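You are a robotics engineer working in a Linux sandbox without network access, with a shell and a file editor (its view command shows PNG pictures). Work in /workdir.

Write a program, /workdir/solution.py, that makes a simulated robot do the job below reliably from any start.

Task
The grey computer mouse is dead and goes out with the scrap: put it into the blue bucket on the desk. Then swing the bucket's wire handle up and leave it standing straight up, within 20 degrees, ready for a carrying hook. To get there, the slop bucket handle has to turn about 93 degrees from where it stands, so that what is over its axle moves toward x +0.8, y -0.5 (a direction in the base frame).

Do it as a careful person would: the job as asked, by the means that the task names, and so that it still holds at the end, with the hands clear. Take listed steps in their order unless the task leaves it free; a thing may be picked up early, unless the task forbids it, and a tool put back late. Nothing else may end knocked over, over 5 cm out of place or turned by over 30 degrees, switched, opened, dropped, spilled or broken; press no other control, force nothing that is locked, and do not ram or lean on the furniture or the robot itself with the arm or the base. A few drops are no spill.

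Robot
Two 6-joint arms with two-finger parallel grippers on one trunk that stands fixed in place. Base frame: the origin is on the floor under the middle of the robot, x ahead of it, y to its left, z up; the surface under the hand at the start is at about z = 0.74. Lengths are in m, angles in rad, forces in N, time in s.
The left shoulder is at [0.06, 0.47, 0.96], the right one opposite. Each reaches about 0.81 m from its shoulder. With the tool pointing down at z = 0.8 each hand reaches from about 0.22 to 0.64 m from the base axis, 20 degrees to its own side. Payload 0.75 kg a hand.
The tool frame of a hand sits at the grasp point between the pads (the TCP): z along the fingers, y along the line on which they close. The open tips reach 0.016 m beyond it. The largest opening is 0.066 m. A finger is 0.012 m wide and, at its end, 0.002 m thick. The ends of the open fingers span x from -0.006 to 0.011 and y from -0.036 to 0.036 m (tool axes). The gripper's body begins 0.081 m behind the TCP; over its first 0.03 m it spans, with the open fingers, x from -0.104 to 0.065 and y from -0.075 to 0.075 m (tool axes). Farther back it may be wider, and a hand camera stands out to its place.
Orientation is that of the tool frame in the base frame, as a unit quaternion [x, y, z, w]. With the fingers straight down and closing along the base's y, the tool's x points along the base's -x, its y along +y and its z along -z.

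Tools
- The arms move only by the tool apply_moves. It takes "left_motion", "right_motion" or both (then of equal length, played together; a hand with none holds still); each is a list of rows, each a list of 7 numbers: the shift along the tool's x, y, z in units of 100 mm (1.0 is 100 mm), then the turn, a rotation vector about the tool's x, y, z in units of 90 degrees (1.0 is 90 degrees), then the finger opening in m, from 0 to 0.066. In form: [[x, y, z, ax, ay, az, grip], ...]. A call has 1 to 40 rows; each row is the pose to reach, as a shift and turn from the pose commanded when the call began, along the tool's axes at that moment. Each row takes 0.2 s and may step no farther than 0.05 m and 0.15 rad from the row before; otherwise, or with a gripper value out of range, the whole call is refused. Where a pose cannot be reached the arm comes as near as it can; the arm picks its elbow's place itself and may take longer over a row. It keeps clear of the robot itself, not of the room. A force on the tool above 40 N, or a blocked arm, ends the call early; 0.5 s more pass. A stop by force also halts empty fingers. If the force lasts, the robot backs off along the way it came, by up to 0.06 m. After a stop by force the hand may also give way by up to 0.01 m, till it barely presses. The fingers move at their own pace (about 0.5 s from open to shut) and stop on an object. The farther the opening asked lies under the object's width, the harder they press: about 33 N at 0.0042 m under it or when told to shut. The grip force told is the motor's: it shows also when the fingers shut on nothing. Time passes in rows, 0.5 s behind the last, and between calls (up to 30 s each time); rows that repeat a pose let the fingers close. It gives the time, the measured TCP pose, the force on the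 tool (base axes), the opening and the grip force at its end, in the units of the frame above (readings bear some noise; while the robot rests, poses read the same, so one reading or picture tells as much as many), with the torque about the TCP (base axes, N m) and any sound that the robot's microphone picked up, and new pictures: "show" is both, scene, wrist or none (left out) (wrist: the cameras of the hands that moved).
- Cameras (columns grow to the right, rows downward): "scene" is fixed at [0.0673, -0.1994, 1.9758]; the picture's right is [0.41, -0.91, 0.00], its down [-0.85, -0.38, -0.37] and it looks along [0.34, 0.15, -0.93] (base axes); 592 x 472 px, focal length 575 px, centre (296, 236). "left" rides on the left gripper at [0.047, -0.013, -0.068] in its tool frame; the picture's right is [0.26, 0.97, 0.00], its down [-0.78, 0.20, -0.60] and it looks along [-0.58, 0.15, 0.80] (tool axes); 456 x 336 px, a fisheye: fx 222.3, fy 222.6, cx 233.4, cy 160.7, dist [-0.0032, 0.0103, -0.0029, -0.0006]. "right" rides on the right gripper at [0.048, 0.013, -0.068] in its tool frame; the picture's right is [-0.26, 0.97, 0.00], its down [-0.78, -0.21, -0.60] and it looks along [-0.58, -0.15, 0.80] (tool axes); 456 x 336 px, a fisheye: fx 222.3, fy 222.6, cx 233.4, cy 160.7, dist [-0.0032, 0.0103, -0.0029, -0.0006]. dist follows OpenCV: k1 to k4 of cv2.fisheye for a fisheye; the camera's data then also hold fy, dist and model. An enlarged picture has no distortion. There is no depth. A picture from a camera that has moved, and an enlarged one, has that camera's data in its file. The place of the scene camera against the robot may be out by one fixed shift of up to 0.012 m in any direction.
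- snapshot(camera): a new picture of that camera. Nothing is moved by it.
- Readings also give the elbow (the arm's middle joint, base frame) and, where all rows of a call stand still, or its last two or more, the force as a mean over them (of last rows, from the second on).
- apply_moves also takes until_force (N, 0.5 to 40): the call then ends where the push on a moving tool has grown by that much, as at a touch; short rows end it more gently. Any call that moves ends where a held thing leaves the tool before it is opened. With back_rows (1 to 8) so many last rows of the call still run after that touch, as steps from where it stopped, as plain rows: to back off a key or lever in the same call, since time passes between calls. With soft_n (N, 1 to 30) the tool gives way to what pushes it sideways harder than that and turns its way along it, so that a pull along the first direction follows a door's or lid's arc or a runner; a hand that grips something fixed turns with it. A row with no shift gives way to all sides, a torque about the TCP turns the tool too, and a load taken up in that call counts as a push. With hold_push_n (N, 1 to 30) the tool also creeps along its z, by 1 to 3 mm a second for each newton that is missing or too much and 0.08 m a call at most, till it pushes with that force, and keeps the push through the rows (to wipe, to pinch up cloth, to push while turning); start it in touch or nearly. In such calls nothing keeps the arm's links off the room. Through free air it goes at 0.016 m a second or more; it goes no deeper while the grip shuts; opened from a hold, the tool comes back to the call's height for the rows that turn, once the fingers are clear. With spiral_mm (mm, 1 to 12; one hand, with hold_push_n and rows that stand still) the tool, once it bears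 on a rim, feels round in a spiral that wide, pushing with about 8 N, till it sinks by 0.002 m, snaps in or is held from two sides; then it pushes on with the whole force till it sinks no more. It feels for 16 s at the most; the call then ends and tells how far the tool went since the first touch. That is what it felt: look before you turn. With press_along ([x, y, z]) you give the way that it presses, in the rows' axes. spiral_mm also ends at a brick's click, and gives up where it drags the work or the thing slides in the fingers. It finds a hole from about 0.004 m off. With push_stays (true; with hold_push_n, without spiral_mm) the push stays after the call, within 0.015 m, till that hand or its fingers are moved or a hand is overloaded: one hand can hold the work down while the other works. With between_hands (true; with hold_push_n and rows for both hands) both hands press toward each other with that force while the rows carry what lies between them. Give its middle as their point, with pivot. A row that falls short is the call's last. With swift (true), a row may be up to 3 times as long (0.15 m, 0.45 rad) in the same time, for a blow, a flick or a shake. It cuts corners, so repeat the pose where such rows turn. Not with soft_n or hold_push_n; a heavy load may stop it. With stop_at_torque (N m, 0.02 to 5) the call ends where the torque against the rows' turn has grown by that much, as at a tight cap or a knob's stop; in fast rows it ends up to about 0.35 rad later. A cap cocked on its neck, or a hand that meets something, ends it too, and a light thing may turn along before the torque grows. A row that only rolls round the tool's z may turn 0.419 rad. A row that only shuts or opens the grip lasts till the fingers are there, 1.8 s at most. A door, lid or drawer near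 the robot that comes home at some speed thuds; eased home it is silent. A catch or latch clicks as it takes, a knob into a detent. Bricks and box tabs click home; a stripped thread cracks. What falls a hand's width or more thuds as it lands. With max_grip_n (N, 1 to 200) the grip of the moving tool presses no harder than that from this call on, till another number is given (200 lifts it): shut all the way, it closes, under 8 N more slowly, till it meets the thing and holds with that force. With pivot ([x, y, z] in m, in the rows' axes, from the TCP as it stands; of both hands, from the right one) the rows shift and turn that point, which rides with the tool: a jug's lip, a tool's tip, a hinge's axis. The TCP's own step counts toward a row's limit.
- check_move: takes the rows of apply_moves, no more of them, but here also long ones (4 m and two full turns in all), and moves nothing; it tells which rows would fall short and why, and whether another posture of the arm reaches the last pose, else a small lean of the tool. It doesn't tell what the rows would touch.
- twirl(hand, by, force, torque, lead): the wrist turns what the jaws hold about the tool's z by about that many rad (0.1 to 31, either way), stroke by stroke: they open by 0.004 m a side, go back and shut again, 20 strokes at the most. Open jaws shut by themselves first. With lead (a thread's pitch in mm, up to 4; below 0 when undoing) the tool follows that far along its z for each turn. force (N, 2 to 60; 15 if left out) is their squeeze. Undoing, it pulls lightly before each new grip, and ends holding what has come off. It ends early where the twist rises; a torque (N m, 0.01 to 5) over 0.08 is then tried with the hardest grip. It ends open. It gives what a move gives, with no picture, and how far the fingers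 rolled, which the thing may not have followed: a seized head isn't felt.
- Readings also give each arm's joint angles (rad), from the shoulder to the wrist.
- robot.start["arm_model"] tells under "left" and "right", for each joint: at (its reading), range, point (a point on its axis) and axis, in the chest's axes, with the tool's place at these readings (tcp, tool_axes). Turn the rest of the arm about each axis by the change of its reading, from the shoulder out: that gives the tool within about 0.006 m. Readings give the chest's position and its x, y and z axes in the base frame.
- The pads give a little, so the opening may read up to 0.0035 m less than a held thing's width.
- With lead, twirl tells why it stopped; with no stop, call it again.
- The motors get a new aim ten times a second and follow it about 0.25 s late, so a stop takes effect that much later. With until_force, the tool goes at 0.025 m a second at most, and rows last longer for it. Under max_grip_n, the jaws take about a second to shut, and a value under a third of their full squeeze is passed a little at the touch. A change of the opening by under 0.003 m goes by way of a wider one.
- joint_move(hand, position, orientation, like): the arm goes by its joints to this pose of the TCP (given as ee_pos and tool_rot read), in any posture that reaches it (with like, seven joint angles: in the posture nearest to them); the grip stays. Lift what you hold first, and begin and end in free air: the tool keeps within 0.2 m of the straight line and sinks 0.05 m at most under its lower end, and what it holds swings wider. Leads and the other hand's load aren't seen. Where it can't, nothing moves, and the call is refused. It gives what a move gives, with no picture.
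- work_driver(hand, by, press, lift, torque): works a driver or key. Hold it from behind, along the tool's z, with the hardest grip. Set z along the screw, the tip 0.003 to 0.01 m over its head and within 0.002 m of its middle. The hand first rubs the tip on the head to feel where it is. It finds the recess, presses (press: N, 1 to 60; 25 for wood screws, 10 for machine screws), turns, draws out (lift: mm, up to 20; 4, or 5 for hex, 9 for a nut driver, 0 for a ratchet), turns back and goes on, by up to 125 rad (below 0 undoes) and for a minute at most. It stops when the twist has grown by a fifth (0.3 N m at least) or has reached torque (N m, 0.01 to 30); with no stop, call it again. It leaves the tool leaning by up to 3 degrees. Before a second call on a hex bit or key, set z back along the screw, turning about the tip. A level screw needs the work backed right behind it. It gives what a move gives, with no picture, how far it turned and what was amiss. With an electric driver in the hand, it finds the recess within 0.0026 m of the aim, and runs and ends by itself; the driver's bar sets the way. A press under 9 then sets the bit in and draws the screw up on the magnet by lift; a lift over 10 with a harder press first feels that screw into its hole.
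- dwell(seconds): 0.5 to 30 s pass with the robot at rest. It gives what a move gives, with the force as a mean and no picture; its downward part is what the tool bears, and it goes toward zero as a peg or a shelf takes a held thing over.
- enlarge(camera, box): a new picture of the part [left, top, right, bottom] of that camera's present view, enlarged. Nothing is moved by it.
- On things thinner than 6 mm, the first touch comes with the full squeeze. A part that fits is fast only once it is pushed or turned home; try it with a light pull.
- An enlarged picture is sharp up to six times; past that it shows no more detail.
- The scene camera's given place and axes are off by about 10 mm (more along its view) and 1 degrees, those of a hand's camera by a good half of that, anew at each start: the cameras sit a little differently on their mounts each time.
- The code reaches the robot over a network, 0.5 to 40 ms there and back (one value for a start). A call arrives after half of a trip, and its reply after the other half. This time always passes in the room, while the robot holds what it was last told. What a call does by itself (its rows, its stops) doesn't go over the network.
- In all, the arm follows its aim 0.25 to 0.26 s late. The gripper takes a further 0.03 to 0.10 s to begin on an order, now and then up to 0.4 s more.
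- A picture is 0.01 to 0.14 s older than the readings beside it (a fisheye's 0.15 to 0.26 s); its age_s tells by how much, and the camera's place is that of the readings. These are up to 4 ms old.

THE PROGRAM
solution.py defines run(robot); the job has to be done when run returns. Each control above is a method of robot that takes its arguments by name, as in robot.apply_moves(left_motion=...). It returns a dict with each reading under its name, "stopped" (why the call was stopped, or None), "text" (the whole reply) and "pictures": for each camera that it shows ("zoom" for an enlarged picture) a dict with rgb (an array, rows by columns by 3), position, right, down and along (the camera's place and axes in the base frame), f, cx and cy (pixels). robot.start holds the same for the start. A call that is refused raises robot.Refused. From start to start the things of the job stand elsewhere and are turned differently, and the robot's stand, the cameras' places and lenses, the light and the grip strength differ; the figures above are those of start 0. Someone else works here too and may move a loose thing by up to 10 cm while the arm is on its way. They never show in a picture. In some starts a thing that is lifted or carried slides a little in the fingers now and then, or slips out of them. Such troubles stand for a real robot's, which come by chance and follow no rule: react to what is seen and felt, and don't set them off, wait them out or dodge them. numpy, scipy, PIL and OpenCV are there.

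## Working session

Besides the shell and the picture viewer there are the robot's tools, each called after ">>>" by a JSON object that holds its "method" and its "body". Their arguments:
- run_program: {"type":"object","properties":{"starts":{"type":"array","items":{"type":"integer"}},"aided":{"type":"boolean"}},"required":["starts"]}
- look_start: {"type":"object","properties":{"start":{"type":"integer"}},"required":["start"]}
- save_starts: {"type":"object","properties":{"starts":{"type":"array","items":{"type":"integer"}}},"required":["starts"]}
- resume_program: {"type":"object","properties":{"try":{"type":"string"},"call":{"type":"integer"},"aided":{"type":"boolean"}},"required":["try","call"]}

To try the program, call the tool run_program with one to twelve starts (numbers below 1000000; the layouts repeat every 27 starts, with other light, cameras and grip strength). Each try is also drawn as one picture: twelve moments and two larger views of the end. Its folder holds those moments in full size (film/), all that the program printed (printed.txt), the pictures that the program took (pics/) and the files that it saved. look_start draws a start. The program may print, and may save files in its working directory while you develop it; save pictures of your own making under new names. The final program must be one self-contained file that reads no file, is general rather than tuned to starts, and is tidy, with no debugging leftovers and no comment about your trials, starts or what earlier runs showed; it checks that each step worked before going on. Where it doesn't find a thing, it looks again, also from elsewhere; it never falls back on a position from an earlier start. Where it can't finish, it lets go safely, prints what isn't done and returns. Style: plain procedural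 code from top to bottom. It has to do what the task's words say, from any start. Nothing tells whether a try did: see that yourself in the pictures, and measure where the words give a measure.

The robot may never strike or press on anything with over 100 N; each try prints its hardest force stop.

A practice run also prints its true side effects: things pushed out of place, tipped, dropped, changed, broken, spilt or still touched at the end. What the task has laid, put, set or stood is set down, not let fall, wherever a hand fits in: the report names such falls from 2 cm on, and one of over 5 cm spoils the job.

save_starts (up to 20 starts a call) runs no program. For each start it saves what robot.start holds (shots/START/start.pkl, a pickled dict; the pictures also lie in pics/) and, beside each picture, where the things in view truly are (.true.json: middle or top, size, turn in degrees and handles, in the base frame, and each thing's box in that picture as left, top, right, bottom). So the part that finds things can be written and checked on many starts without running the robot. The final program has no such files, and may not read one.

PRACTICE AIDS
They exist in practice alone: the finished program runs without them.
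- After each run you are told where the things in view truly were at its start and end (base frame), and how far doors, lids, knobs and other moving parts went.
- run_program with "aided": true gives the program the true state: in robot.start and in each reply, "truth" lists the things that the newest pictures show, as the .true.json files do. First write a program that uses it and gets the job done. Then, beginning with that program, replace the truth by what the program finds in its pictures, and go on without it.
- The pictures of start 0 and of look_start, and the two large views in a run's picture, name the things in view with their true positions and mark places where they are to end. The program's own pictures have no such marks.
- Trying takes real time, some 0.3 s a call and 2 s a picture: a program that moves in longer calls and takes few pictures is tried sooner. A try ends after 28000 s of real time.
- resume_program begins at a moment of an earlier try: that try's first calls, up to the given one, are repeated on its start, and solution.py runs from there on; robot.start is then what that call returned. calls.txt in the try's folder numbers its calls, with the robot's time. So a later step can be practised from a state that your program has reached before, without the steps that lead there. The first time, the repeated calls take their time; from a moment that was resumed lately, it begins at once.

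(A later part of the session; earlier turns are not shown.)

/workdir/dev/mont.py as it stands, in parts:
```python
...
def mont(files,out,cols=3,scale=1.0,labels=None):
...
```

>>> {"method": "run_program", "body": {"starts": [267,268,269,270,271,272,273,274,275,276,277,278]}}

```text
start 267: the program ran to its end; ended at 196 s after 132 calls; force stops 0; side effects: none; picture: runs/049_start267/film.png
truly, at the start (base frame, m): grey mouse middle [0.555, -0.202, 0.762], turned -118.0 degrees; slop bucket middle [0.483, 0.268, 0.872], turned -20.0 degrees; slop bucket handle middle [0.438, 0.143, 0.978], turned to 93.0 degrees (shut 93.0, open -93.0); microphone middle [0.396, -0.52, 1.338], turned to 0.0 degrees (shut 0.0, open 80.0); grey headphones middle [0.52, -0.485, 1.121], turned -90.0 degrees; white memory card middle [0.29, 0.61, 0.759], turned -90.0 degrees; green memory card middle [0.27, 0.61, 0.759], turned -90.0 degrees; black memory card middle [0.25, 0.61, 0.759], turned -90.0 degrees; computer music button middle [0.376, 0.669, 0.788], slid to -0.0 (shut 0.0, open 0.003); red memory card middle [0.23, 0.61, 0.759], turned -90.0 degrees; inkjet scanner output flap middle [0.573, -0.302, 1.446], turned to -0.0 degrees (shut 0.0, open 62.0); inkjet scanner power button middle [0.619, -0.407, 1.442], slid to -0.0 (shut 0.0, open 0.003); blue memory card middle [0.21, 0.61, 0.759], turned -90.0 degrees; memory card rack middle [0.25, 0.61, 0.747], turned -90.0 degrees; microphone boom middle [0.534, -0.7, 1.456], turned to 0.0 degrees (shut 0.0, open 70.0)
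truly, at the end (base frame, m): grey mouse middle [0.507, 0.258, 0.763], turned 79.0 degrees; slop bucket middle [0.484, 0.268, 0.872], turned -20.0 degrees; slop bucket handle middle [0.483, 0.267, 1.118], turned to 0.5 degrees (shut 93.0, open -93.0); grey headphones middle [0.52, -0.485, 1.121], turned -90.0 degrees; microphone middle [0.396, -0.52, 1.338], turned to 0.0 degrees (shut 0.0, open 80.0); red memory card middle [0.23, 0.61, 0.759], turned -90.0 degrees; blue memory card middle [0.21, 0.61, 0.759], turned -90.0 degrees; black memory card middle [0.25, 0.61, 0.759], turned -90.0 degrees; green memory card middle [0.27, 0.61, 0.759], turned -90.0 degrees; white memory card middle [0.29, 0.61, 0.759], turned -90.0 degrees; channel one fader middle [0.492, -0.655, 0.802], slid to -0.0 (shut 0.0, open 0.055); memory card rack middle [0.25, 0.61, 0.747], turned -90.0 degrees; computer music button middle [0.376, 0.669, 0.788], slid to -0.0 (shut 0.0, open 0.003); channel two fader middle [0.492, -0.685, 0.802], slid to -0.0 (shut 0.0, open 0.055); computer backup button middle [0.376, 0.711, 0.788], slid to -0.0 (shut 0.0, open 0.003); computer write button middle [0.376, 0.753, 0.788], slid to -0.0 (shut 0.0, open 0.003)
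truly, parts that move: slop bucket handle turns from 93 (shut) to -93 (open) degrees: 93 at the start, 0.5 to 93 on the way, 0.5 at the end; microphone turns from 0 (shut) to 80 (open) degrees: 0 at the start, 0 to 0 on the way, 0 at the end; computer music button slides from 0 (shut) to 3 (open) mm: -0 at the start, -0 to -0 on the way, -0 at the end; inkjet scanner output flap turns from 0 (shut) to 62 (open) degrees: -0 at the start, -0 to -0 on the way, -0 at the end; inkjet scanner power button slides from 0 (shut) to 3 (open) mm: -0 at the start, -0 to -0 on the way, -0 at the end; microphone boom turns from 0 (shut) to 70 (open) degrees: 0 at the start, 0 to 0 on the way, 0 at the end; computer backup button slides from 0 (shut) to 3 (open) mm: -0 at the start, -0 to -0 on the way, -0 at the end; channel one pan knob turns from 0 (shut) to 240 (open) degrees: 120 at the start, 120 to 120 on the way, 120 at the end
The mouse lies in the bucket and the handle stands upright.

start 268: the program ran to its end; ended at 214 s after 140 calls; force stops 0; side effects: none; picture: runs/049_start268/film.png
truly, at the start (base frame, m): grey mouse middle [0.479, -0.402, 0.762], turned -118.0 degrees; slop bucket middle [0.459, 0.029, 0.872], turned -88.0 degrees; slop bucket handle middle [0.326, 0.025, 0.978], turned to 93.0 degrees (shut 93.0, open -93.0); grey headphones middle [0.52, -0.685, 1.121], turned -90.0 degrees; computer music button middle [0.376, 0.469, 0.788], slid to -0.0 (shut 0.0, open 0.003); computer backup button middle [0.376, 0.511, 0.788], slid to -0.0 (shut 0.0, open 0.003); red memory card middle [0.23, 0.41, 0.759], turned -90.0 degrees; blue memory card middle [0.21, 0.41, 0.759], turned -90.0 degrees; computer middle [0.45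, 0.51, 0.785], turned -90.0 degrees; memory card rack middle [0.25, 0.41, 0.747], turned -90.0 degrees
truly, at the end (base frame, m): grey mouse middle [0.468, 0.023, 0.763], turned 62.0 degrees; slop bucket middle [0.46, 0.029, 0.872], turned -88.0 degrees; slop bucket handle middle [0.461, 0.029, 1.118], turned to -0.1 degrees (shut 93.0, open -93.0); grey headphones middle [0.52, -0.685, 1.121], turned -90.0 degrees; mouse mat middle [0.412, -0.3, 0.741], turned -180.0 degrees; microphone middle [0.396, -0.72, 1.338], turned to 0.0 degrees (shut 0.0, open 80.0); memory card rack middle [0.25, 0.41, 0.747], turned -90.0 degrees; computer middle [0.45, 0.51, 0.785], turned -90.0 degrees
truly, parts that move: slop bucket handle turns from 93 (shut) to -93 (open) degrees: 93 at the start, -0.1 to 93 on the way, -0.1 at the end; computer music button slides from 0 (shut) to 3 (open) mm: -0 at the start, -0 to -0 on the way, -0 at the end; computer backup button slides from 0 (shut) to 3 (open) mm: -0 at the start, -0 to -0 on the way, -0 at the end; microphone turns from 0 (shut) to 80 (open) degrees: 0 at the start, 0 to 0 on the way, 0 at the end
The mouse lies in the bucket and the handle stands upright.

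start 269: the program ran to its end; ended at 196 s after 129 calls; force stops 0; side effects: none; picture: runs/049_start269/film.png
truly, at the start (base frame, m): grey mouse middle [0.554, -0.202, 0.762], turned -118.0 degrees; slop bucket middle [0.432, 0.297, 0.872], turned 91.0 degrees; slop bucket handle middle [0.565, 0.299, 0.978], turned to 93.0 degrees (shut 93.0, open -93.0); grey headphones middle [0.52, -0.485, 1.121], turned -90.0 degrees; inkjet scanner output flap middle [0.573, -0.302, 1.446], turned to -0.0 degrees (shut 0.0, open 62.0); blue memory card middle [0.21, 0.61, 0.759], turned -90.0 degrees; memory card rack middle [0.25, 0.61, 0.747], turned -90.0 degrees; channel one fader middle [0.492, -0.655, 0.802], slid to -0.0 (shut 0.0, open 0.055)
truly, at the end (base frame, m): grey mouse middle [0.459, 0.29, 0.763], turned 79.0 degrees; slop bucket middle [0.429, 0.295, 0.872], turned 92.0 degrees; slop bucket handle middle [0.434, 0.295, 1.118], turned to 2.0 degrees (shut 93.0, open -93.0); grey headphones middle [0.52, -0.485, 1.121], turned -90.0 degrees; blue memory card middle [0.21, 0.61, 0.759], turned -90.0 degrees; red memory card middle [0.23, 0.61, 0.759], turned -90.0 degrees; black memory card middle [0.25, 0.61, 0.759], turned -90.0 degrees; green memory card middle [0.27, 0.61, 0.759], turned -90.0 degrees; white memory card middle [0.29, 0.61, 0.759], turned -90.0 degrees; channel one fader middle [0.492, -0.655, 0.802], slid to -0.0 (shut 0.0, open 0.055); memory card rack middle [0.25, 0.61, 0.747], turned -90.0 degrees; computer music button middle [0.376, 0.669, 0.788], slid to -0.0 (shut 0.0, open 0.003); channel two fader middle [0.492, -0.685, 0.802], slid to -0.0 (shut 0.0, open 0.055); computer backup button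 middle [0.376, 0.711, 0.788], slid to -0.0 (shut 0.0, open 0.003); computer write button middle [0.376, 0.753, 0.788], slid to -0.0 (shut 0.0, open 0.003); channel three fader middle [0.508, -0.715, 0.805], slid to 0.017 (shut 0.0, open 0.055)
truly, parts that move: slop bucket handle turns from 93 (shut) to -93 (open) degrees: 93 at the start, 2 to 93 on the way, 2 at the end; inkjet scanner output flap turns from 0 (shut) to 62 (open) degrees: -0 at the start, -0 to -0 on the way, -0 at the end; channel one fader slides from 0 (shut) to 55 (open) mm: -0 at the start, -0 to -0 on the way, -0 at the end; curved monitor power switch turns from 0 (shut) to 24 (open) degrees: 24 at the start, 24 to 24 on the way, 24 at the end; channel one pan knob turns from 0 (shut) to 240 (open) degrees: 120 at the start, 120 to 120 on the way, 120 at the end; channel two fader slides from 0 (shut) to 55 (open) mm: -0 at the start, -0 to -0 on the way, -0 at the end; channel three fader slides from 0 (shut) to 55 (open) mm: 17 at the start, 17 to 17 on the way, 17 at the end; microphone turns from 0 (shut) to 80 (open) degrees: 0 at the start, 0 to 0 on the way, 0 at the end
The mouse lies in the bucket and the handle stands upright.

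start 270: the program ran to its end; ended at 215 s after 137 calls; force stops 0; side effects: none; picture: runs/049_start270/film.png
truly, at the start (base frame, m): grey mouse middle [0.488, -0.402, 0.762], turned -118.0 degrees; slop bucket middle [0.457, 0.096, 0.872], turned -122.0 degrees; slop bucket handle middle [0.344, 0.166, 0.978], turned to 93.0 degrees (shut 93.0, open -93.0); grey headphones middle [0.52, -0.685, 1.121], turned -90.0 degrees; computer music button middle [0.376, 0.469, 0.788], slid to -0.0 (shut 0.0, open 0.003); computer backup button middle [0.376, 0.511, 0.788], slid to -0.0 (shut 0.0, open 0.003); computer write button middle [0.376, 0.553, 0.788], slid to -0.0 (shut 0.0, open 0.003); computer power button middle [0.376, 0.595, 0.788], slid to -0.0 (shut 0.0, open 0.003); red memory card middle [0.23, 0.41, 0.759], turned -90.0 degrees; blue memory card middle [0.21, 0.41, 0.759], turned -90.0 degrees; computer middle [0.45, 0.51, 0.785], turned -90.0 degrees; memory card rack middle [0.25, 0.41, 0.747], turned -90.0 degrees
truly, at the end (base frame, m): grey mouse middle [0.488, 0.102, 0.763], turned 135.0 degrees; slop bucket middle [0.46, 0.093, 0.872], turned -121.0 degrees; slop bucket handle middle [0.461, 0.093, 1.118], turned to -0.6 degrees (shut 93.0, open -93.0); grey headphones middle [0.52, -0.685, 1.121], turned -90.0 degrees; mouse mat middle [0.421, -0.3, 0.741], turned -180.0 degrees; microphone middle [0.396, -0.72, 1.338], turned to 0.0 degrees (shut 0.0, open 80.0)
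truly, parts that move: slop bucket handle turns from 93 (shut) to -93 (open) degrees: 93 at the start, -0.6 to 93 on the way, -0.6 at the end; computer music button slides from 0 (shut) to 3 (open) mm: -0 at the start, -0 to -0 on the way, -0 at the end; computer backup button slides from 0 (shut) to 3 (open) mm: -0 at the start, -0 to -0 on the way, -0 at the end; computer write button slides from 0 (shut) to 3 (open) mm: -0 at the start, -0 to -0 on the way, -0 at the end; computer power button slides from 0 (shut) to 3 (open) mm: -0 at the start, -0 to -0 on the way, -0 at the end; curved monitor power switch turns from 0 (shut) to 24 (open) degrees: 24 at the start, 24 to 24 on the way, 24 at the end; microphone turns from 0 (shut) to 80 (open) degrees: 0 at the start, 0 to 0 on the way, 0 at the end
The mouse lies in the bucket and the handle stands upright.

start 271: the program ran to its end; ended at 213 s after 136 calls; force stops 0; side effects: none; picture: runs/049_start271/film.png
truly, at the start (base frame, m): grey mouse middle [0.548, -0.402, 0.762], turned -118.0 degrees; slop bucket middle [0.477, 0.128, 0.872], turned 16.0 degrees; slop bucket handle middle [0.515, 0.001, 0.978], turned to 93.0 degrees (shut 93.0, open -93.0); grey headphones middle [0.52, -0.685, 1.121], turned -90.0 degrees; computer music button middle [0.376, 0.469, 0.788], slid to -0.0 (shut 0.0, open 0.003); computer backup button middle [0.376, 0.511, 0.788], slid to -0.0 (shut 0.0, open 0.003); computer write button middle [0.376, 0.553, 0.788], slid to -0.0 (shut 0.0, open 0.003); computer power button middle [0.376, 0.595, 0.788], slid to -0.0 (shut 0.0, open 0.003); inkjet scanner output flap middle [0.573, -0.502, 1.446], turned to -0.0 degrees (shut 0.0, open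 62.0); white memory card middle [0.29, 0.41, 0.759], turned -90.0 degrees; green memory card middle [0.27, 0.41, 0.759], turned -90.0 degrees; red memory card middle [0.23, 0.41, 0.759], turned -90.0 degrees; computer middle [0.45, 0.51, 0.785], turned -90.0 degrees; blue memory card middle [0.21, 0.41, 0.759], turned -90.0 degrees; memory card rack middle [0.25, 0.41, 0.747], turned -90.0 degrees
truly, at the end (base frame, m): grey mouse middle [0.502, 0.141, 0.763], turned 111.0 degrees; slop bucket middle [0.477, 0.126, 0.872], turned 17.0 degrees; slop bucket handle middle [0.478, 0.122, 1.118], turned to 1.6 degrees (shut 93.0, open -93.0); grey headphones middle [0.52, -0.685, 1.121], turned -90.0 degrees; computer write button middle [0.376, 0.553, 0.788], slid to -0.0 (shut 0.0, open 0.003); computer power button middle [0.376, 0.595, 0.788], slid to -0.0 (shut 0.0, open 0.003); computer backup button middle [0.376, 0.511, 0.788], slid to -0.0 (shut 0.0, open 0.003); computer music button middle [0.376, 0.469, 0.788], slid to -0.0 (shut 0.0, open 0.003); blue memory card middle [0.21, 0.41, 0.759], turned -90.0 degrees; red memory card middle [0.23, 0.41, 0.759], turned -90.0 degrees; green memory card middle [0.27, 0.41, 0.759], turned -90.0 degrees; white memory card middle [0.29, 0.41, 0.759], turned -90.0 degrees; memory card rack middle [0.25, 0.41, 0.747], turned -90.0 degrees; mouse mat middle [0.481, -0.3, 0.741], turned 180.0 degrees; computer middle [0.45, 0.51, 0.785], turned -90.0 degrees
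truly, parts that move: slop bucket handle turns from 93 (shut) to -93 (open) degrees: 93 at the start, 1.6 to 93 on the way, 1.6 at the end; computer music button slides from 0 (shut) to 3 (open) mm: -0 at the start, -0 to -0 on the way, -0 at the end; computer backup button slides from 0 (shut) to 3 (open) mm: -0 at the start, -0 to -0 on the way, -0 at the end; computer write button slides from 0 (shut) to 3 (open) mm: -0 at the start, -0 to -0 on the way, -0 at the end; computer power button slides from 0 (shut) to 3 (open) mm: -0 at the start, -0 to -0 on the way, -0 at the end; inkjet scanner output flap turns from 0 (shut) to 62 (open) degrees: -0 at the start, -0 to -0 on the way, -0 at the end; curved monitor power switch turns from 0 (shut) to 24 (open) degrees: 24 at the start, 24 to 24 on the way, 24 at the end
The mouse lies in the bucket and the handle stands upright.

start 272: the program ran to its end; ended at 236 s after 152 calls; force stops 0; side effects: none; picture: runs/049_start272/film.png
truly, at the start (base frame, m): grey mouse middle [0.542, -0.302, 0.762], turned -118.0 degrees; slop bucket middle [0.46, 0.124, 0.872], turned -166.0 degrees; slop bucket handle middle [0.429, 0.253, 0.978], turned to 93.0 degrees (shut 93.0, open -93.0); grey headphones middle [0.52, -0.585, 1.121], turned -90.0 degrees; computer music button middle [0.376, 0.569, 0.788], slid to -0.0 (shut 0.0, open 0.003); white memory card middle [0.29, 0.51, 0.759], turned -90.0 degrees; green memory card middle [0.27, 0.51, 0.759], turned -90.0 degrees; computer backup button middle [0.376, 0.611, 0.788], slid to -0.0 (shut 0.0, open 0.003); black memory card middle [0.25, 0.51, 0.759], turned -90.0 degrees; red memory card middle [0.23, 0.51, 0.759], turned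 -90.0 degrees; blue memory card middle [0.21, 0.51, 0.759], turned -90.0 degrees; memory card rack middle [0.25, 0.51, 0.747], turned -90.0 degrees; computer write button middle [0.376, 0.653, 0.788], slid to -0.0 (shut 0.0, open 0.003); computer middle [0.45, 0.61, 0.785], turned -90.0 degrees; computer power button middle [0.376, 0.695, 0.788], slid to -0.0 (shut 0.0, open 0.003)
truly, at the end (base frame, m): grey mouse middle [0.5, 0.159, 0.763], turned 60.0 degrees; slop bucket middle [0.483, 0.179, 0.872], turned -162.0 degrees; slop bucket handle middle [0.484, 0.177, 1.118], turned to -0.7 degrees (shut 93.0, open -93.0); grey headphones middle [0.52, -0.585, 1.121], turned -90.0 degrees; red memory card middle [0.23, 0.51, 0.759], turned -90.0 degrees; blue memory card middle [0.21, 0.51, 0.759], turned -90.0 degrees; computer music button middle [0.376, 0.569, 0.788], slid to -0.0 (shut 0.0, open 0.003); black memory card middle [0.25, 0.51, 0.759], turned -90.0 degrees; green memory card middle [0.27, 0.51, 0.759], turned -90.0 degrees; computer backup button middle [0.376, 0.611, 0.788], slid to -0.0 (shut 0.0, open 0.003); white memory card middle [0.29, 0.51, 0.759], turned -90.0 degrees; computer write button middle [0.376, 0.653, 0.788], slid to -0.0 (shut 0.0, open 0.003); memory card rack middle [0.25, 0.51, 0.747], turned -90.0 degrees; computer power button middle [0.376, 0.695, 0.788], slid to -0.0 (shut 0.0, open 0.003); computer middle [0.45, 0.61, 0.785], turned -90.0 degrees
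truly, parts that move: slop bucket handle turns from 93 (shut) to -93 (open) degrees: 93 at the start, -0.7 to 93 on the way, -0.7 at the end; computer music button slides from 0 (shut) to 3 (open) mm: -0 at the start, -0 to -0 on the way, -0 at the end; computer backup button slides from 0 (shut) to 3 (open) mm: -0 at the start, -0 to -0 on the way, -0 at the end; computer write button slides from 0 (shut) to 3 (open) mm: -0 at the start, -0 to -0 on the way, -0 at the end; computer power button slides from 0 (shut) to 3 (open) mm: -0 at the start, -0 to -0 on the way, -0 at the end; microphone turns from 0 (shut) to 80 (open) degrees: 0 at the start, 0 to 0 on the way, 0 at the end
The mouse lies in the bucket and the handle stands upright.

start 273: the program ran to its end; ended at 206 s after 136 calls; force stops 0; side effects: none; picture: runs/049_start273/film.png
truly, at the start (base frame, m): grey mouse middle [0.54, -0.302, 0.762], turned -118.0 degrees; slop bucket middle [0.465, 0.178, 0.872], turned 154.0 degrees; slop bucket handle middle [0.522, 0.298, 0.978], turned to 93.0 degrees (shut 93.0, open -93.0); grey headphones middle [0.52, -0.585, 1.121], turned -90.0 degrees; computer music button middle [0.376, 0.569, 0.788], slid to -0.0 (shut 0.0, open 0.003); inkjet scanner output flap middle [0.573, -0.402, 1.446], turned to -0.0 degrees (shut 0.0, open 62.0); computer backup button middle [0.376, 0.611, 0.788], slid to -0.0 (shut 0.0, open 0.003); blue memory card middle [0.21, 0.51, 0.759], turned -90.0 degrees; memory card rack middle [0.25, 0.51, 0.747], turned -90.0 degrees; computer middle [0.45, 0.61, 0.785], turned -90.0 degrees
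truly, at the end (base frame, m): grey mouse middle [0.492, 0.163, 0.763], turned 73.0 degrees; slop bucket middle [0.465, 0.178, 0.872], turned 154.0 degrees; slop bucket handle middle [0.467, 0.181, 1.118], turned to 1.8 degrees (shut 93.0, open -93.0); grey headphones middle [0.52, -0.585, 1.121], turned -90.0 degrees; memory card rack middle [0.25, 0.51, 0.747], turned -90.0 degrees; computer middle [0.45, 0.61, 0.785], turned -90.0 degrees
truly, parts that move: slop bucket handle turns from 93 (shut) to -93 (open) degrees: 93 at the start, 1.8 to 93 on the way, 1.8 at the end; computer music button slides from 0 (shut) to 3 (open) mm: -0 at the start, -0 to -0 on the way, -0 at the end; inkjet scanner output flap turns from 0 (shut) to 62 (open) degrees: -0 at the start, -0 to -0 on the way, -0 at the end; computer backup button slides from 0 (shut) to 3 (open) mm: -0 at the start, -0 to -0 on the way, -0 at the end; curved monitor power switch turns from 0 (shut) to 24 (open) degrees: 24 at the start, 24 to 24 on the way, 24 at the end; channel one pan knob turns from 0 (shut) to 240 (open) degrees: 120 at the start, 120 to 120 on the way, 120 at the end; channel one fader slides from 0 (shut) to 55 (open) mm: -0 at the start, -0 to -0 on the way, -0 at the end; microphone turns from 0 (shut) to 80 (open) degrees: 0 at the start, 0 to 0 on the way, 0 at the end
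The mouse lies in the bucket and the handle stands upright.

start 274: the program ran to its end; ended at 298 s after 201 calls; force stops 0; side effects: none; picture: runs/049_start274/film.png
truly, at the start (base frame, m): grey mouse middle [0.55, -0.302, 0.762], turned -118.0 degrees; slop bucket middle [0.462, 0.189, 0.872], turned -92.0 degrees; slop bucket handle middle [0.329, 0.194, 0.978], turned to 93.0 degrees (shut 93.0, open -93.0); grey headphones middle [0.52, -0.585, 1.121], turned -90.0 degrees; computer music button middle [0.376, 0.569, 0.788], slid to -0.0 (shut 0.0, open 0.003); computer backup button middle [0.376, 0.611, 0.788], slid to -0.0 (shut 0.0, open 0.003); red memory card middle [0.23, 0.51, 0.759], turned -90.0 degrees; blue memory card middle [0.21, 0.51, 0.759], turned -90.0 degrees; memory card rack middle [0.25, 0.51, 0.747], turned -90.0 degrees; computer write button middle [0.376, 0.653, 0.788], slid to -0.0 (shut 0.0, open 0.003); computer middle [0.45, 0.61, 0.785], turned -90.0 degrees
truly, at the end (base frame, m): grey mouse middle [0.495, 0.279, 0.763], turned 84.0 degrees; slop bucket middle [0.463, 0.278, 0.872], turned -78.0 degrees; slop bucket handle middle [0.462, 0.278, 1.118], turned to 0.1 degrees (shut 93.0, open -93.0); grey headphones middle [0.52, -0.585, 1.121], turned -90.0 degrees; computer music button middle [0.376, 0.569, 0.788], slid to -0.0 (shut 0.0, open 0.003); green memory card middle [0.27, 0.51, 0.759], turned -90.0 degrees; computer backup button middle [0.376, 0.611, 0.788], slid to -0.0 (shut 0.0, open 0.003); white memory card middle [0.29, 0.51, 0.759], turned -90.0 degrees; memory card rack middle [0.25, 0.51, 0.747], turned -90.0 degrees; computer write button middle [0.376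, 0.653, 0.788], slid to -0.0 (shut 0.0, open 0.003); computer power button middle [0.376, 0.695, 0.788], slid to -0.0 (shut 0.0, open 0.003); computer middle [0.45, 0.61, 0.785], turned -90.0 degrees
truly, parts that move: slop bucket handle turns from 93 (shut) to -93 (open) degrees: 93 at the start, 0.1 to 93 on the way, 0.1 at the end; computer music button slides from 0 (shut) to 3 (open) mm: -0 at the start, -0 to -0 on the way, -0 at the end; computer backup button slides from 0 (shut) to 3 (open) mm: -0 at the start, -0 to -0 on the way, -0 at the end; computer write button slides from 0 (shut) to 3 (open) mm: -0 at the start, -0 to -0 on the way, -0 at the end; computer power button slides from 0 (shut) to 3 (open) mm: -0 at the start, -0 to -0 on the way, -0 at the end; microphone turns from 0 (shut) to 80 (open) degrees: 0 at the start, 0 to 0 on the way, 0 at the end
The mouse has slipped from the fingers.
The mouse lies in the bucket and the handle stands upright.

start 275: the program ran to its end; ended at 239 s after 155 calls; force stops 0; side effects: none; picture: runs/049_start275/film.png
truly, at the start (base frame, m): grey mouse middle [0.51, -0.324, 0.762], turned -118.0 degrees; slop bucket middle [0.422, 0.085, 0.872], turned 177.0 degrees; slop bucket handle middle [0.428, 0.218, 0.978], turned to 93.0 degrees (shut 93.0, open -93.0); grey headphones middle [0.52, -0.585, 1.121], turned -90.0 degrees; computer music button middle [0.376, 0.569, 0.788], slid to -0.0 (shut 0.0, open 0.003); white memory card middle [0.29, 0.51, 0.759], turned -90.0 degrees; computer backup button middle [0.376, 0.611, 0.788], slid to -0.0 (shut 0.0, open 0.003); green memory card middle [0.27, 0.51, 0.759], turned -90.0 degrees; black memory card middle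 [0.25, 0.51, 0.759], turned -90.0 degrees; red memory card middle [0.23, 0.51, 0.759], turned -90.0 degrees; blue memory card middle [0.21, 0.51, 0.759], turned -90.0 degrees; memory card rack middle [0.25, 0.51, 0.747], turned -90.0 degrees; computer middle [0.45, 0.61, 0.785], turned -90.0 degrees
truly, at the end (base frame, m): grey mouse middle [0.465, 0.07, 0.763], turned 79.0 degrees; slop bucket middle [0.477, 0.063, 0.872], turned -176.0 degrees; slop bucket handle middle [0.477, 0.064, 1.118], turned to 0.1 degrees (shut 93.0, open -93.0); grey headphones middle [0.52, -0.585, 1.121], turned -90.0 degrees; blue memory card middle [0.21, 0.51, 0.759], turned -90.0 degrees; red memory card middle [0.23, 0.51, 0.759], turned -90.0 degrees; black memory card middle [0.25, 0.51, 0.759], turned -90.0 degrees; green memory card middle [0.27, 0.51, 0.759], turned -90.0 degrees; white memory card middle [0.29, 0.51, 0.759], turned -90.0 degrees; memory card rack middle [0.25, 0.51, 0.747], turned -90.0 degrees; computer middle [0.45, 0.61, 0.785], turned -90.0 degrees; mouse mat middle [0.443, -0.222, 0.741], turned -180.0 degrees
truly, parts that move: slop bucket handle turns from 93 (shut) to -93 (open) degrees: 93 at the start, 0.1 to 93 on the way, 0.1 at the end; computer music button slides from 0 (shut) to 3 (open) mm: -0 at the start, -0 to -0 on the way, -0 at the end; computer backup button slides from 0 (shut) to 3 (open) mm: -0 at the start, -0 to -0 on the way, -0 at the end; curved monitor power switch turns from 0 (shut) to 24 (open) degrees: 24 at the start, 24 to 24 on the way, 24 at the end; channel one pan knob turns from 0 (shut) to 240 (open) degrees: 120 at the start, 120 to 120 on the way, 120 at the end; microphone turns from 0 (shut) to 80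 (open) degrees: 0 at the start, 0 to 0 on the way, 0 at the end
The mouse lies in the bucket and the handle stands upright.

start 276: the program ran to its end; ended at 201 s after 132 calls; force stops 0; side effects: none; picture: runs/049_start276/film.png
truly, at the start (base frame, m): grey mouse middle [0.556, -0.352, 0.762], turned -118.0 degrees; slop bucket middle [0.468, 0.095, 0.872], turned 30.0 degrees; slop bucket handle middle [0.535, -0.02, 0.978], turned to 93.0 degrees (shut 93.0, open -93.0); grey headphones middle [0.52, -0.635, 1.121], turned -90.0 degrees; computer music button middle [0.376, 0.519, 0.788], slid to -0.0 (shut 0.0, open 0.003); computer backup button middle [0.376, 0.561, 0.788], slid to -0.0 (shut 0.0, open 0.003); computer write button middle [0.376, 0.603, 0.788], slid to -0.0 (shut 0.0, open 0.003); red memory card middle [0.23, 0.46, 0.759], turned -90.0 degrees; blue memory card middle [0.21, 0.46, 0.759], turned -90.0 degrees; memory card rack middle [0.25, 0.46, 0.747], turned -90.0 degrees; computer power button middle [0.376, 0.645, 0.788], slid to -0.0 (shut 0.0, open 0.003); computer middle [0.45, 0.56, 0.785], turned -90.0 degrees
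truly, at the end (base frame, m): grey mouse middle [0.499, 0.087, 0.763], turned 58.0 degrees; slop bucket middle [0.468, 0.094, 0.872], turned 31.0 degrees; slop bucket handle middle [0.467, 0.097, 1.118], turned to -1.4 degrees (shut 93.0, open -93.0); grey headphones middle [0.52, -0.635, 1.121], turned -90.0 degrees; red memory card middle [0.23, 0.46, 0.759], turned -90.0 degrees; blue memory card middle [0.21, 0.46, 0.759], turned -90.0 degrees; memory card rack middle [0.25, 0.46, 0.747], turned -90.0 degrees
truly, parts that move: slop bucket handle turns from 93 (shut) to -93 (open) degrees: 93 at the start, -1.4 to 93 on the way, -1.4 at the end; computer music button slides from 0 (shut) to 3 (open) mm: -0 at the start, -0 to -0 on the way, -0 at the end; computer backup button slides from 0 (shut) to 3 (open) mm: -0 at the start, -0 to -0 on the way, -0 at the end; computer write button slides from 0 (shut) to 3 (open) mm: -0 at the start, -0 to -0 on the way, -0 at the end; computer power button slides from 0 (shut) to 3 (open) mm: -0 at the start, -0 to -0 on the way, -0 at the end; curved monitor power switch turns from 0 (shut) to 24 (open) degrees: 24 at the start, 24 to 24 on the way, 24 at the end; microphone turns from 0 (shut) to 80 (open) degrees: 0 at the start, 0 to 0 on the way, 0 at the end
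The mouse lies in the bucket and the handle stands upright.

start 277: the program ran to its end; ended at 202 s after 127 calls; force stops 0; side effects: none; picture: runs/049_start277/film.png
truly, at the start (base frame, m): grey mouse middle [0.541, -0.352, 0.762], turned -118.0 degrees; slop bucket middle [0.435, 0.165, 0.872], turned 112.0 degrees; slop bucket handle middle [0.558, 0.215, 0.978], turned to 93.0 degrees (shut 93.0, open -93.0); grey headphones middle [0.52, -0.635, 1.121], turned -90.0 degrees; computer music button middle [0.376, 0.519, 0.788], slid to -0.0 (shut 0.0, open 0.003); computer backup button middle [0.376, 0.561, 0.788], slid to -0.0 (shut 0.0, open 0.003); inkjet scanner output flap middle [0.573, -0.452, 1.446], turned to -0.0 degrees (shut 0.0, open 62.0); white memory card middle [0.29, 0.46, 0.759], turned -90.0 degrees; green memory card middle [0.27, 0.46, 0.759], turned -90.0 degrees; computer write button middle [0.376, 0.603, 0.788], slid to -0.0 (shut 0.0, open 0.003); blue memory card middle [0.21, 0.46, 0.759], turned -90.0 degrees; memory card rack middle [0.25, 0.46, 0.747], turned -90.0 degrees; computer power button middle [0.376, 0.645, 0.788], slid to -0.0 (shut 0.0, open 0.003); computer middle [0.45, 0.56, 0.785], turned -90.0 degrees
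truly, at the end (base frame, m): grey mouse middle [0.454, 0.172, 0.763], turned 99.0 degrees; slop bucket middle [0.433, 0.162, 0.872], turned 112.0 degrees; slop bucket handle middle [0.438, 0.164, 1.118], turned to 2.3 degrees (shut 93.0, open -93.0); grey headphones middle [0.52, -0.635, 1.121], turned -90.0 degrees; computer backup button middle [0.376, 0.561, 0.788], slid to -0.0 (shut 0.0, open 0.003); computer write button middle [0.376, 0.603, 0.788], slid to -0.0 (shut 0.0, open 0.003); computer music button middle [0.376, 0.519, 0.788], slid to -0.0 (shut 0.0, open 0.003); blue memory card middle [0.21, 0.46, 0.759], turned -90.0 degrees; red memory card middle [0.23, 0.46, 0.759], turned -90.0 degrees; black memory card middle [0.25, 0.46, 0.759], turned -90.0 degrees; computer power button middle [0.376, 0.645, 0.788], slid to -0.0 (shut 0.0, open 0.003); green memory card middle [0.27, 0.46, 0.759], turned -90.0 degrees; white memory card middle [0.29, 0.46, 0.759], turned -90.0 degrees; memory card rack middle [0.25, 0.46, 0.747], turned -90.0 degrees; computer middle [0.45, 0.56, 0.785], turned -90.0 degrees; mouse mat middle [0.474, -0.25, 0.741], turned 180.0 degrees
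truly, parts that move: slop bucket handle turns from 93 (shut) to -93 (open) degrees: 93 at the start, 2.3 to 93 on the way, 2.3 at the end; computer music button slides from 0 (shut) to 3 (open) mm: -0 at the start, -0 to -0 on the way, -0 at the end; computer backup button slides from 0 (shut) to 3 (open) mm: -0 at the start, -0 to -0 on the way, -0 at the end; inkjet scanner output flap turns from 0 (shut) to 62 (open) degrees: -0 at the start, -0 to -0 on the way, -0 at the end; computer write button slides from 0 (shut) to 3 (open) mm: -0 at the start, -0 to -0 on the way, -0 at the end; computer power button slides from 0 (shut) to 3 (open) mm: -0 at the start, -0 to -0 on the way, -0 at the end; channel one pan knob turns from 0 (shut) to 240 (open) degrees: 120 at the start, 120 to 120 on the way, 120 at the end; microphone turns from 0 (shut) to 80 (open) degrees: 0 at the start, 0 to 0 on the way, 0 at the end
The mouse lies in the bucket and the handle stands upright.

start 278: the program ran to its end; ended at 201 s after 130 calls; force stops 0; side effects: none; picture: runs/049_start278/film.png
truly, at the start (base frame, m): grey mouse middle [0.553, -0.202, 0.762], turned -118.0 degrees; slop bucket middle [0.483, 0.277, 0.872], turned 81.0 degrees; slop bucket handle middle [0.614, 0.255, 0.978], turned to 93.0 degrees (shut 93.0, open -93.0); grey headphones middle [0.52, -0.485, 1.121], turned -90.0 degrees; white memory card middle [0.29, 0.61, 0.759], turned -90.0 degrees; green memory card middle [0.27, 0.61, 0.759], turned -90.0 degrees; computer music button middle [0.376, 0.669, 0.788], slid to -0.0 (shut 0.0, open 0.003); red memory card middle [0.23, 0.61, 0.759], turned -90.0 degrees; inkjet scanner output flap middle [0.573,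 -0.302, 1.446], turned to -0.0 degrees (shut 0.0, open 62.0); blue memory card middle [0.21, 0.61, 0.759], turned -90.0 degrees; memory card rack middle [0.25, 0.61, 0.747], turned -90.0 degrees; channel one fader middle [0.492, -0.655, 0.802], slid to -0.0 (shut 0.0, open 0.055); computer backup button middle [0.376, 0.711, 0.788], slid to -0.0 (shut 0.0, open 0.003)
truly, at the end (base frame, m): grey mouse middle [0.491, 0.27, 0.763], turned 78.0 degrees; slop bucket middle [0.467, 0.268, 0.872], turned 87.0 degrees; slop bucket handle middle [0.468, 0.268, 1.118], turned to 0.3 degrees (shut 93.0, open -93.0); grey headphones middle [0.52, -0.485, 1.121], turned -90.0 degrees; blue memory card middle [0.21, 0.61, 0.759], turned -90.0 degrees; red memory card middle [0.23, 0.61, 0.759], turned -90.0 degrees; black memory card middle [0.25, 0.61, 0.759], turned -90.0 degrees; green memory card middle [0.27, 0.61, 0.759], turned -90.0 degrees; white memory card middle [0.29, 0.61, 0.759], turned -90.0 degrees; channel one fader middle [0.492, -0.655, 0.802], slid to -0.0 (shut 0.0, open 0.055); memory card rack middle [0.25, 0.61, 0.747], turned -90.0 degrees; computer music button middle [0.376, 0.669, 0.788], slid to -0.0 (shut 0.0, open 0.003); channel two fader middle [0.492, -0.685, 0.802], slid to -0.0 (shut 0.0, open 0.055); channel one pan knob middle [0.58, -0.655, 0.822], turned to 120.0 degrees (shut 0.0, open 240.0)
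truly, parts that move: slop bucket handle turns from 93 (shut) to -93 (open) degrees: 93 at the start, 0.3 to 93 on the way, 0.3 at the end; computer music button slides from 0 (shut) to 3 (open) mm: -0 at the start, -0 to -0 on the way, -0 at the end; inkjet scanner output flap turns from 0 (shut) to 62 (open) degrees: -0 at the start, -0 to -0 on the way, -0 at the end; channel one fader slides from 0 (shut) to 55 (open) mm: -0 at the start, -0 to -0 on the way, -0 at the end; computer backup button slides from 0 (shut) to 3 (open) mm: -0 at the start, -0 to -0 on the way, -0 at the end; computer write button slides from 0 (shut) to 3 (open) mm: -0 at the start, -0 to -0 on the way, -0 at the end; channel two fader slides from 0 (shut) to 55 (open) mm: -0 at the start, -0 to -0 on the way, -0 at the end; channel one pan knob turns from 0 (shut) to 240 (open) degrees: 120 at the start, 120 to 120 on the way, 120 at the end
The mouse lies in the bucket and the handle stands upright.
```

```bash
cd /workdir && ls runs/049_start272 runs/049_start272/pics | head -30; head -5 runs/049_start272/calls.txt | cut -c1-200; cat runs/049_start272/pics/$(ls runs/049_start272/pics | grep json | head -1) | head -30
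```

```text
runs/049_start272:
calls.txt
film
film.png
pics
printed.txt
solution.py

runs/049_start272/pics:
000_left.json
000_left.png
000_right.json
000_right.png
000_scene.json
000_scene.png
002_scene.json
002_scene.png
004_scene.json
004_scene.png
009_zoom.json
009_zoom.png
011_zoom.json
011_zoom.png
014_zoom.json
014_zoom.png
016_zoom.json
016_zoom.png
019_zoom.json
019_zoom.png
023_scene.json
1 1.0 s dwell
2 1.1 s snapshot
3 2.4 s dwell
4 2.4 s snapshot
5 5.0 s apply_moves
{"position": [0.253, 0.4568, 1.2257], "right": [-0.2559, 0.9666, 0.0042], "down": [0.78, 0.204, 0.5915], "along": [0.571, 0.1547, -0.8063], "f": 222.3, "cx": 233.4, "cy": 160.7, "fy": 222.6, "dist": [-0.0032, 0.0103, -0.0029, -0.0006], "model": "fisheye", "age_s": 0.202}
```

```bash
cd /workdir && cat > dev/scenes.py <<'EOF'
import sys,glob,cv2,numpy as np
sys.path.insert(0,'dev'); from mont import mont
ims=[];lab=[]
for spec in sys.argv[1:]:
    run,a,b=spec.split(':'); fs=sorted(glob.glob('runs/%s/pics/*_scene.png'%run))[int(a):int(b)]
    for f in fs: ims.append(cv2.resize(cv2.imread(f)[40:440,110:510],(260,260),interpolation=cv2.INTER_AREA)); lab.append(run[-3:]+' '+f.split('/')[-1][:3])
mont(ims,'dev/m1.png',7,1,lab)
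EOF
for s in 272 274 275 278; do ls runs/049_start$s/pics/*_scene.png | xargs -n1 basename | cut -c1-3 | tr '\n' ' '; echo; done; python dev/scenes.py 049_start272:2:16 049_start274:2:16 049_start275:2:16
```

```text
000 002 004 023 054 057 060 062 065 078 081 084 087 090 111 114 117 132 139 142 169 
000 002 004 023 053 056 059 061 064 077 080 083 086 089 108 111 114 126 129 132 135 138 160 163 177 180 186 189 192 218 
000 002 004 023 043 057 060 063 065 068 081 084 087 090 093 114 117 132 135 142 145 173 
000 002 004 021 052 055 058 080 083 086 101 104 111 114 146 
```

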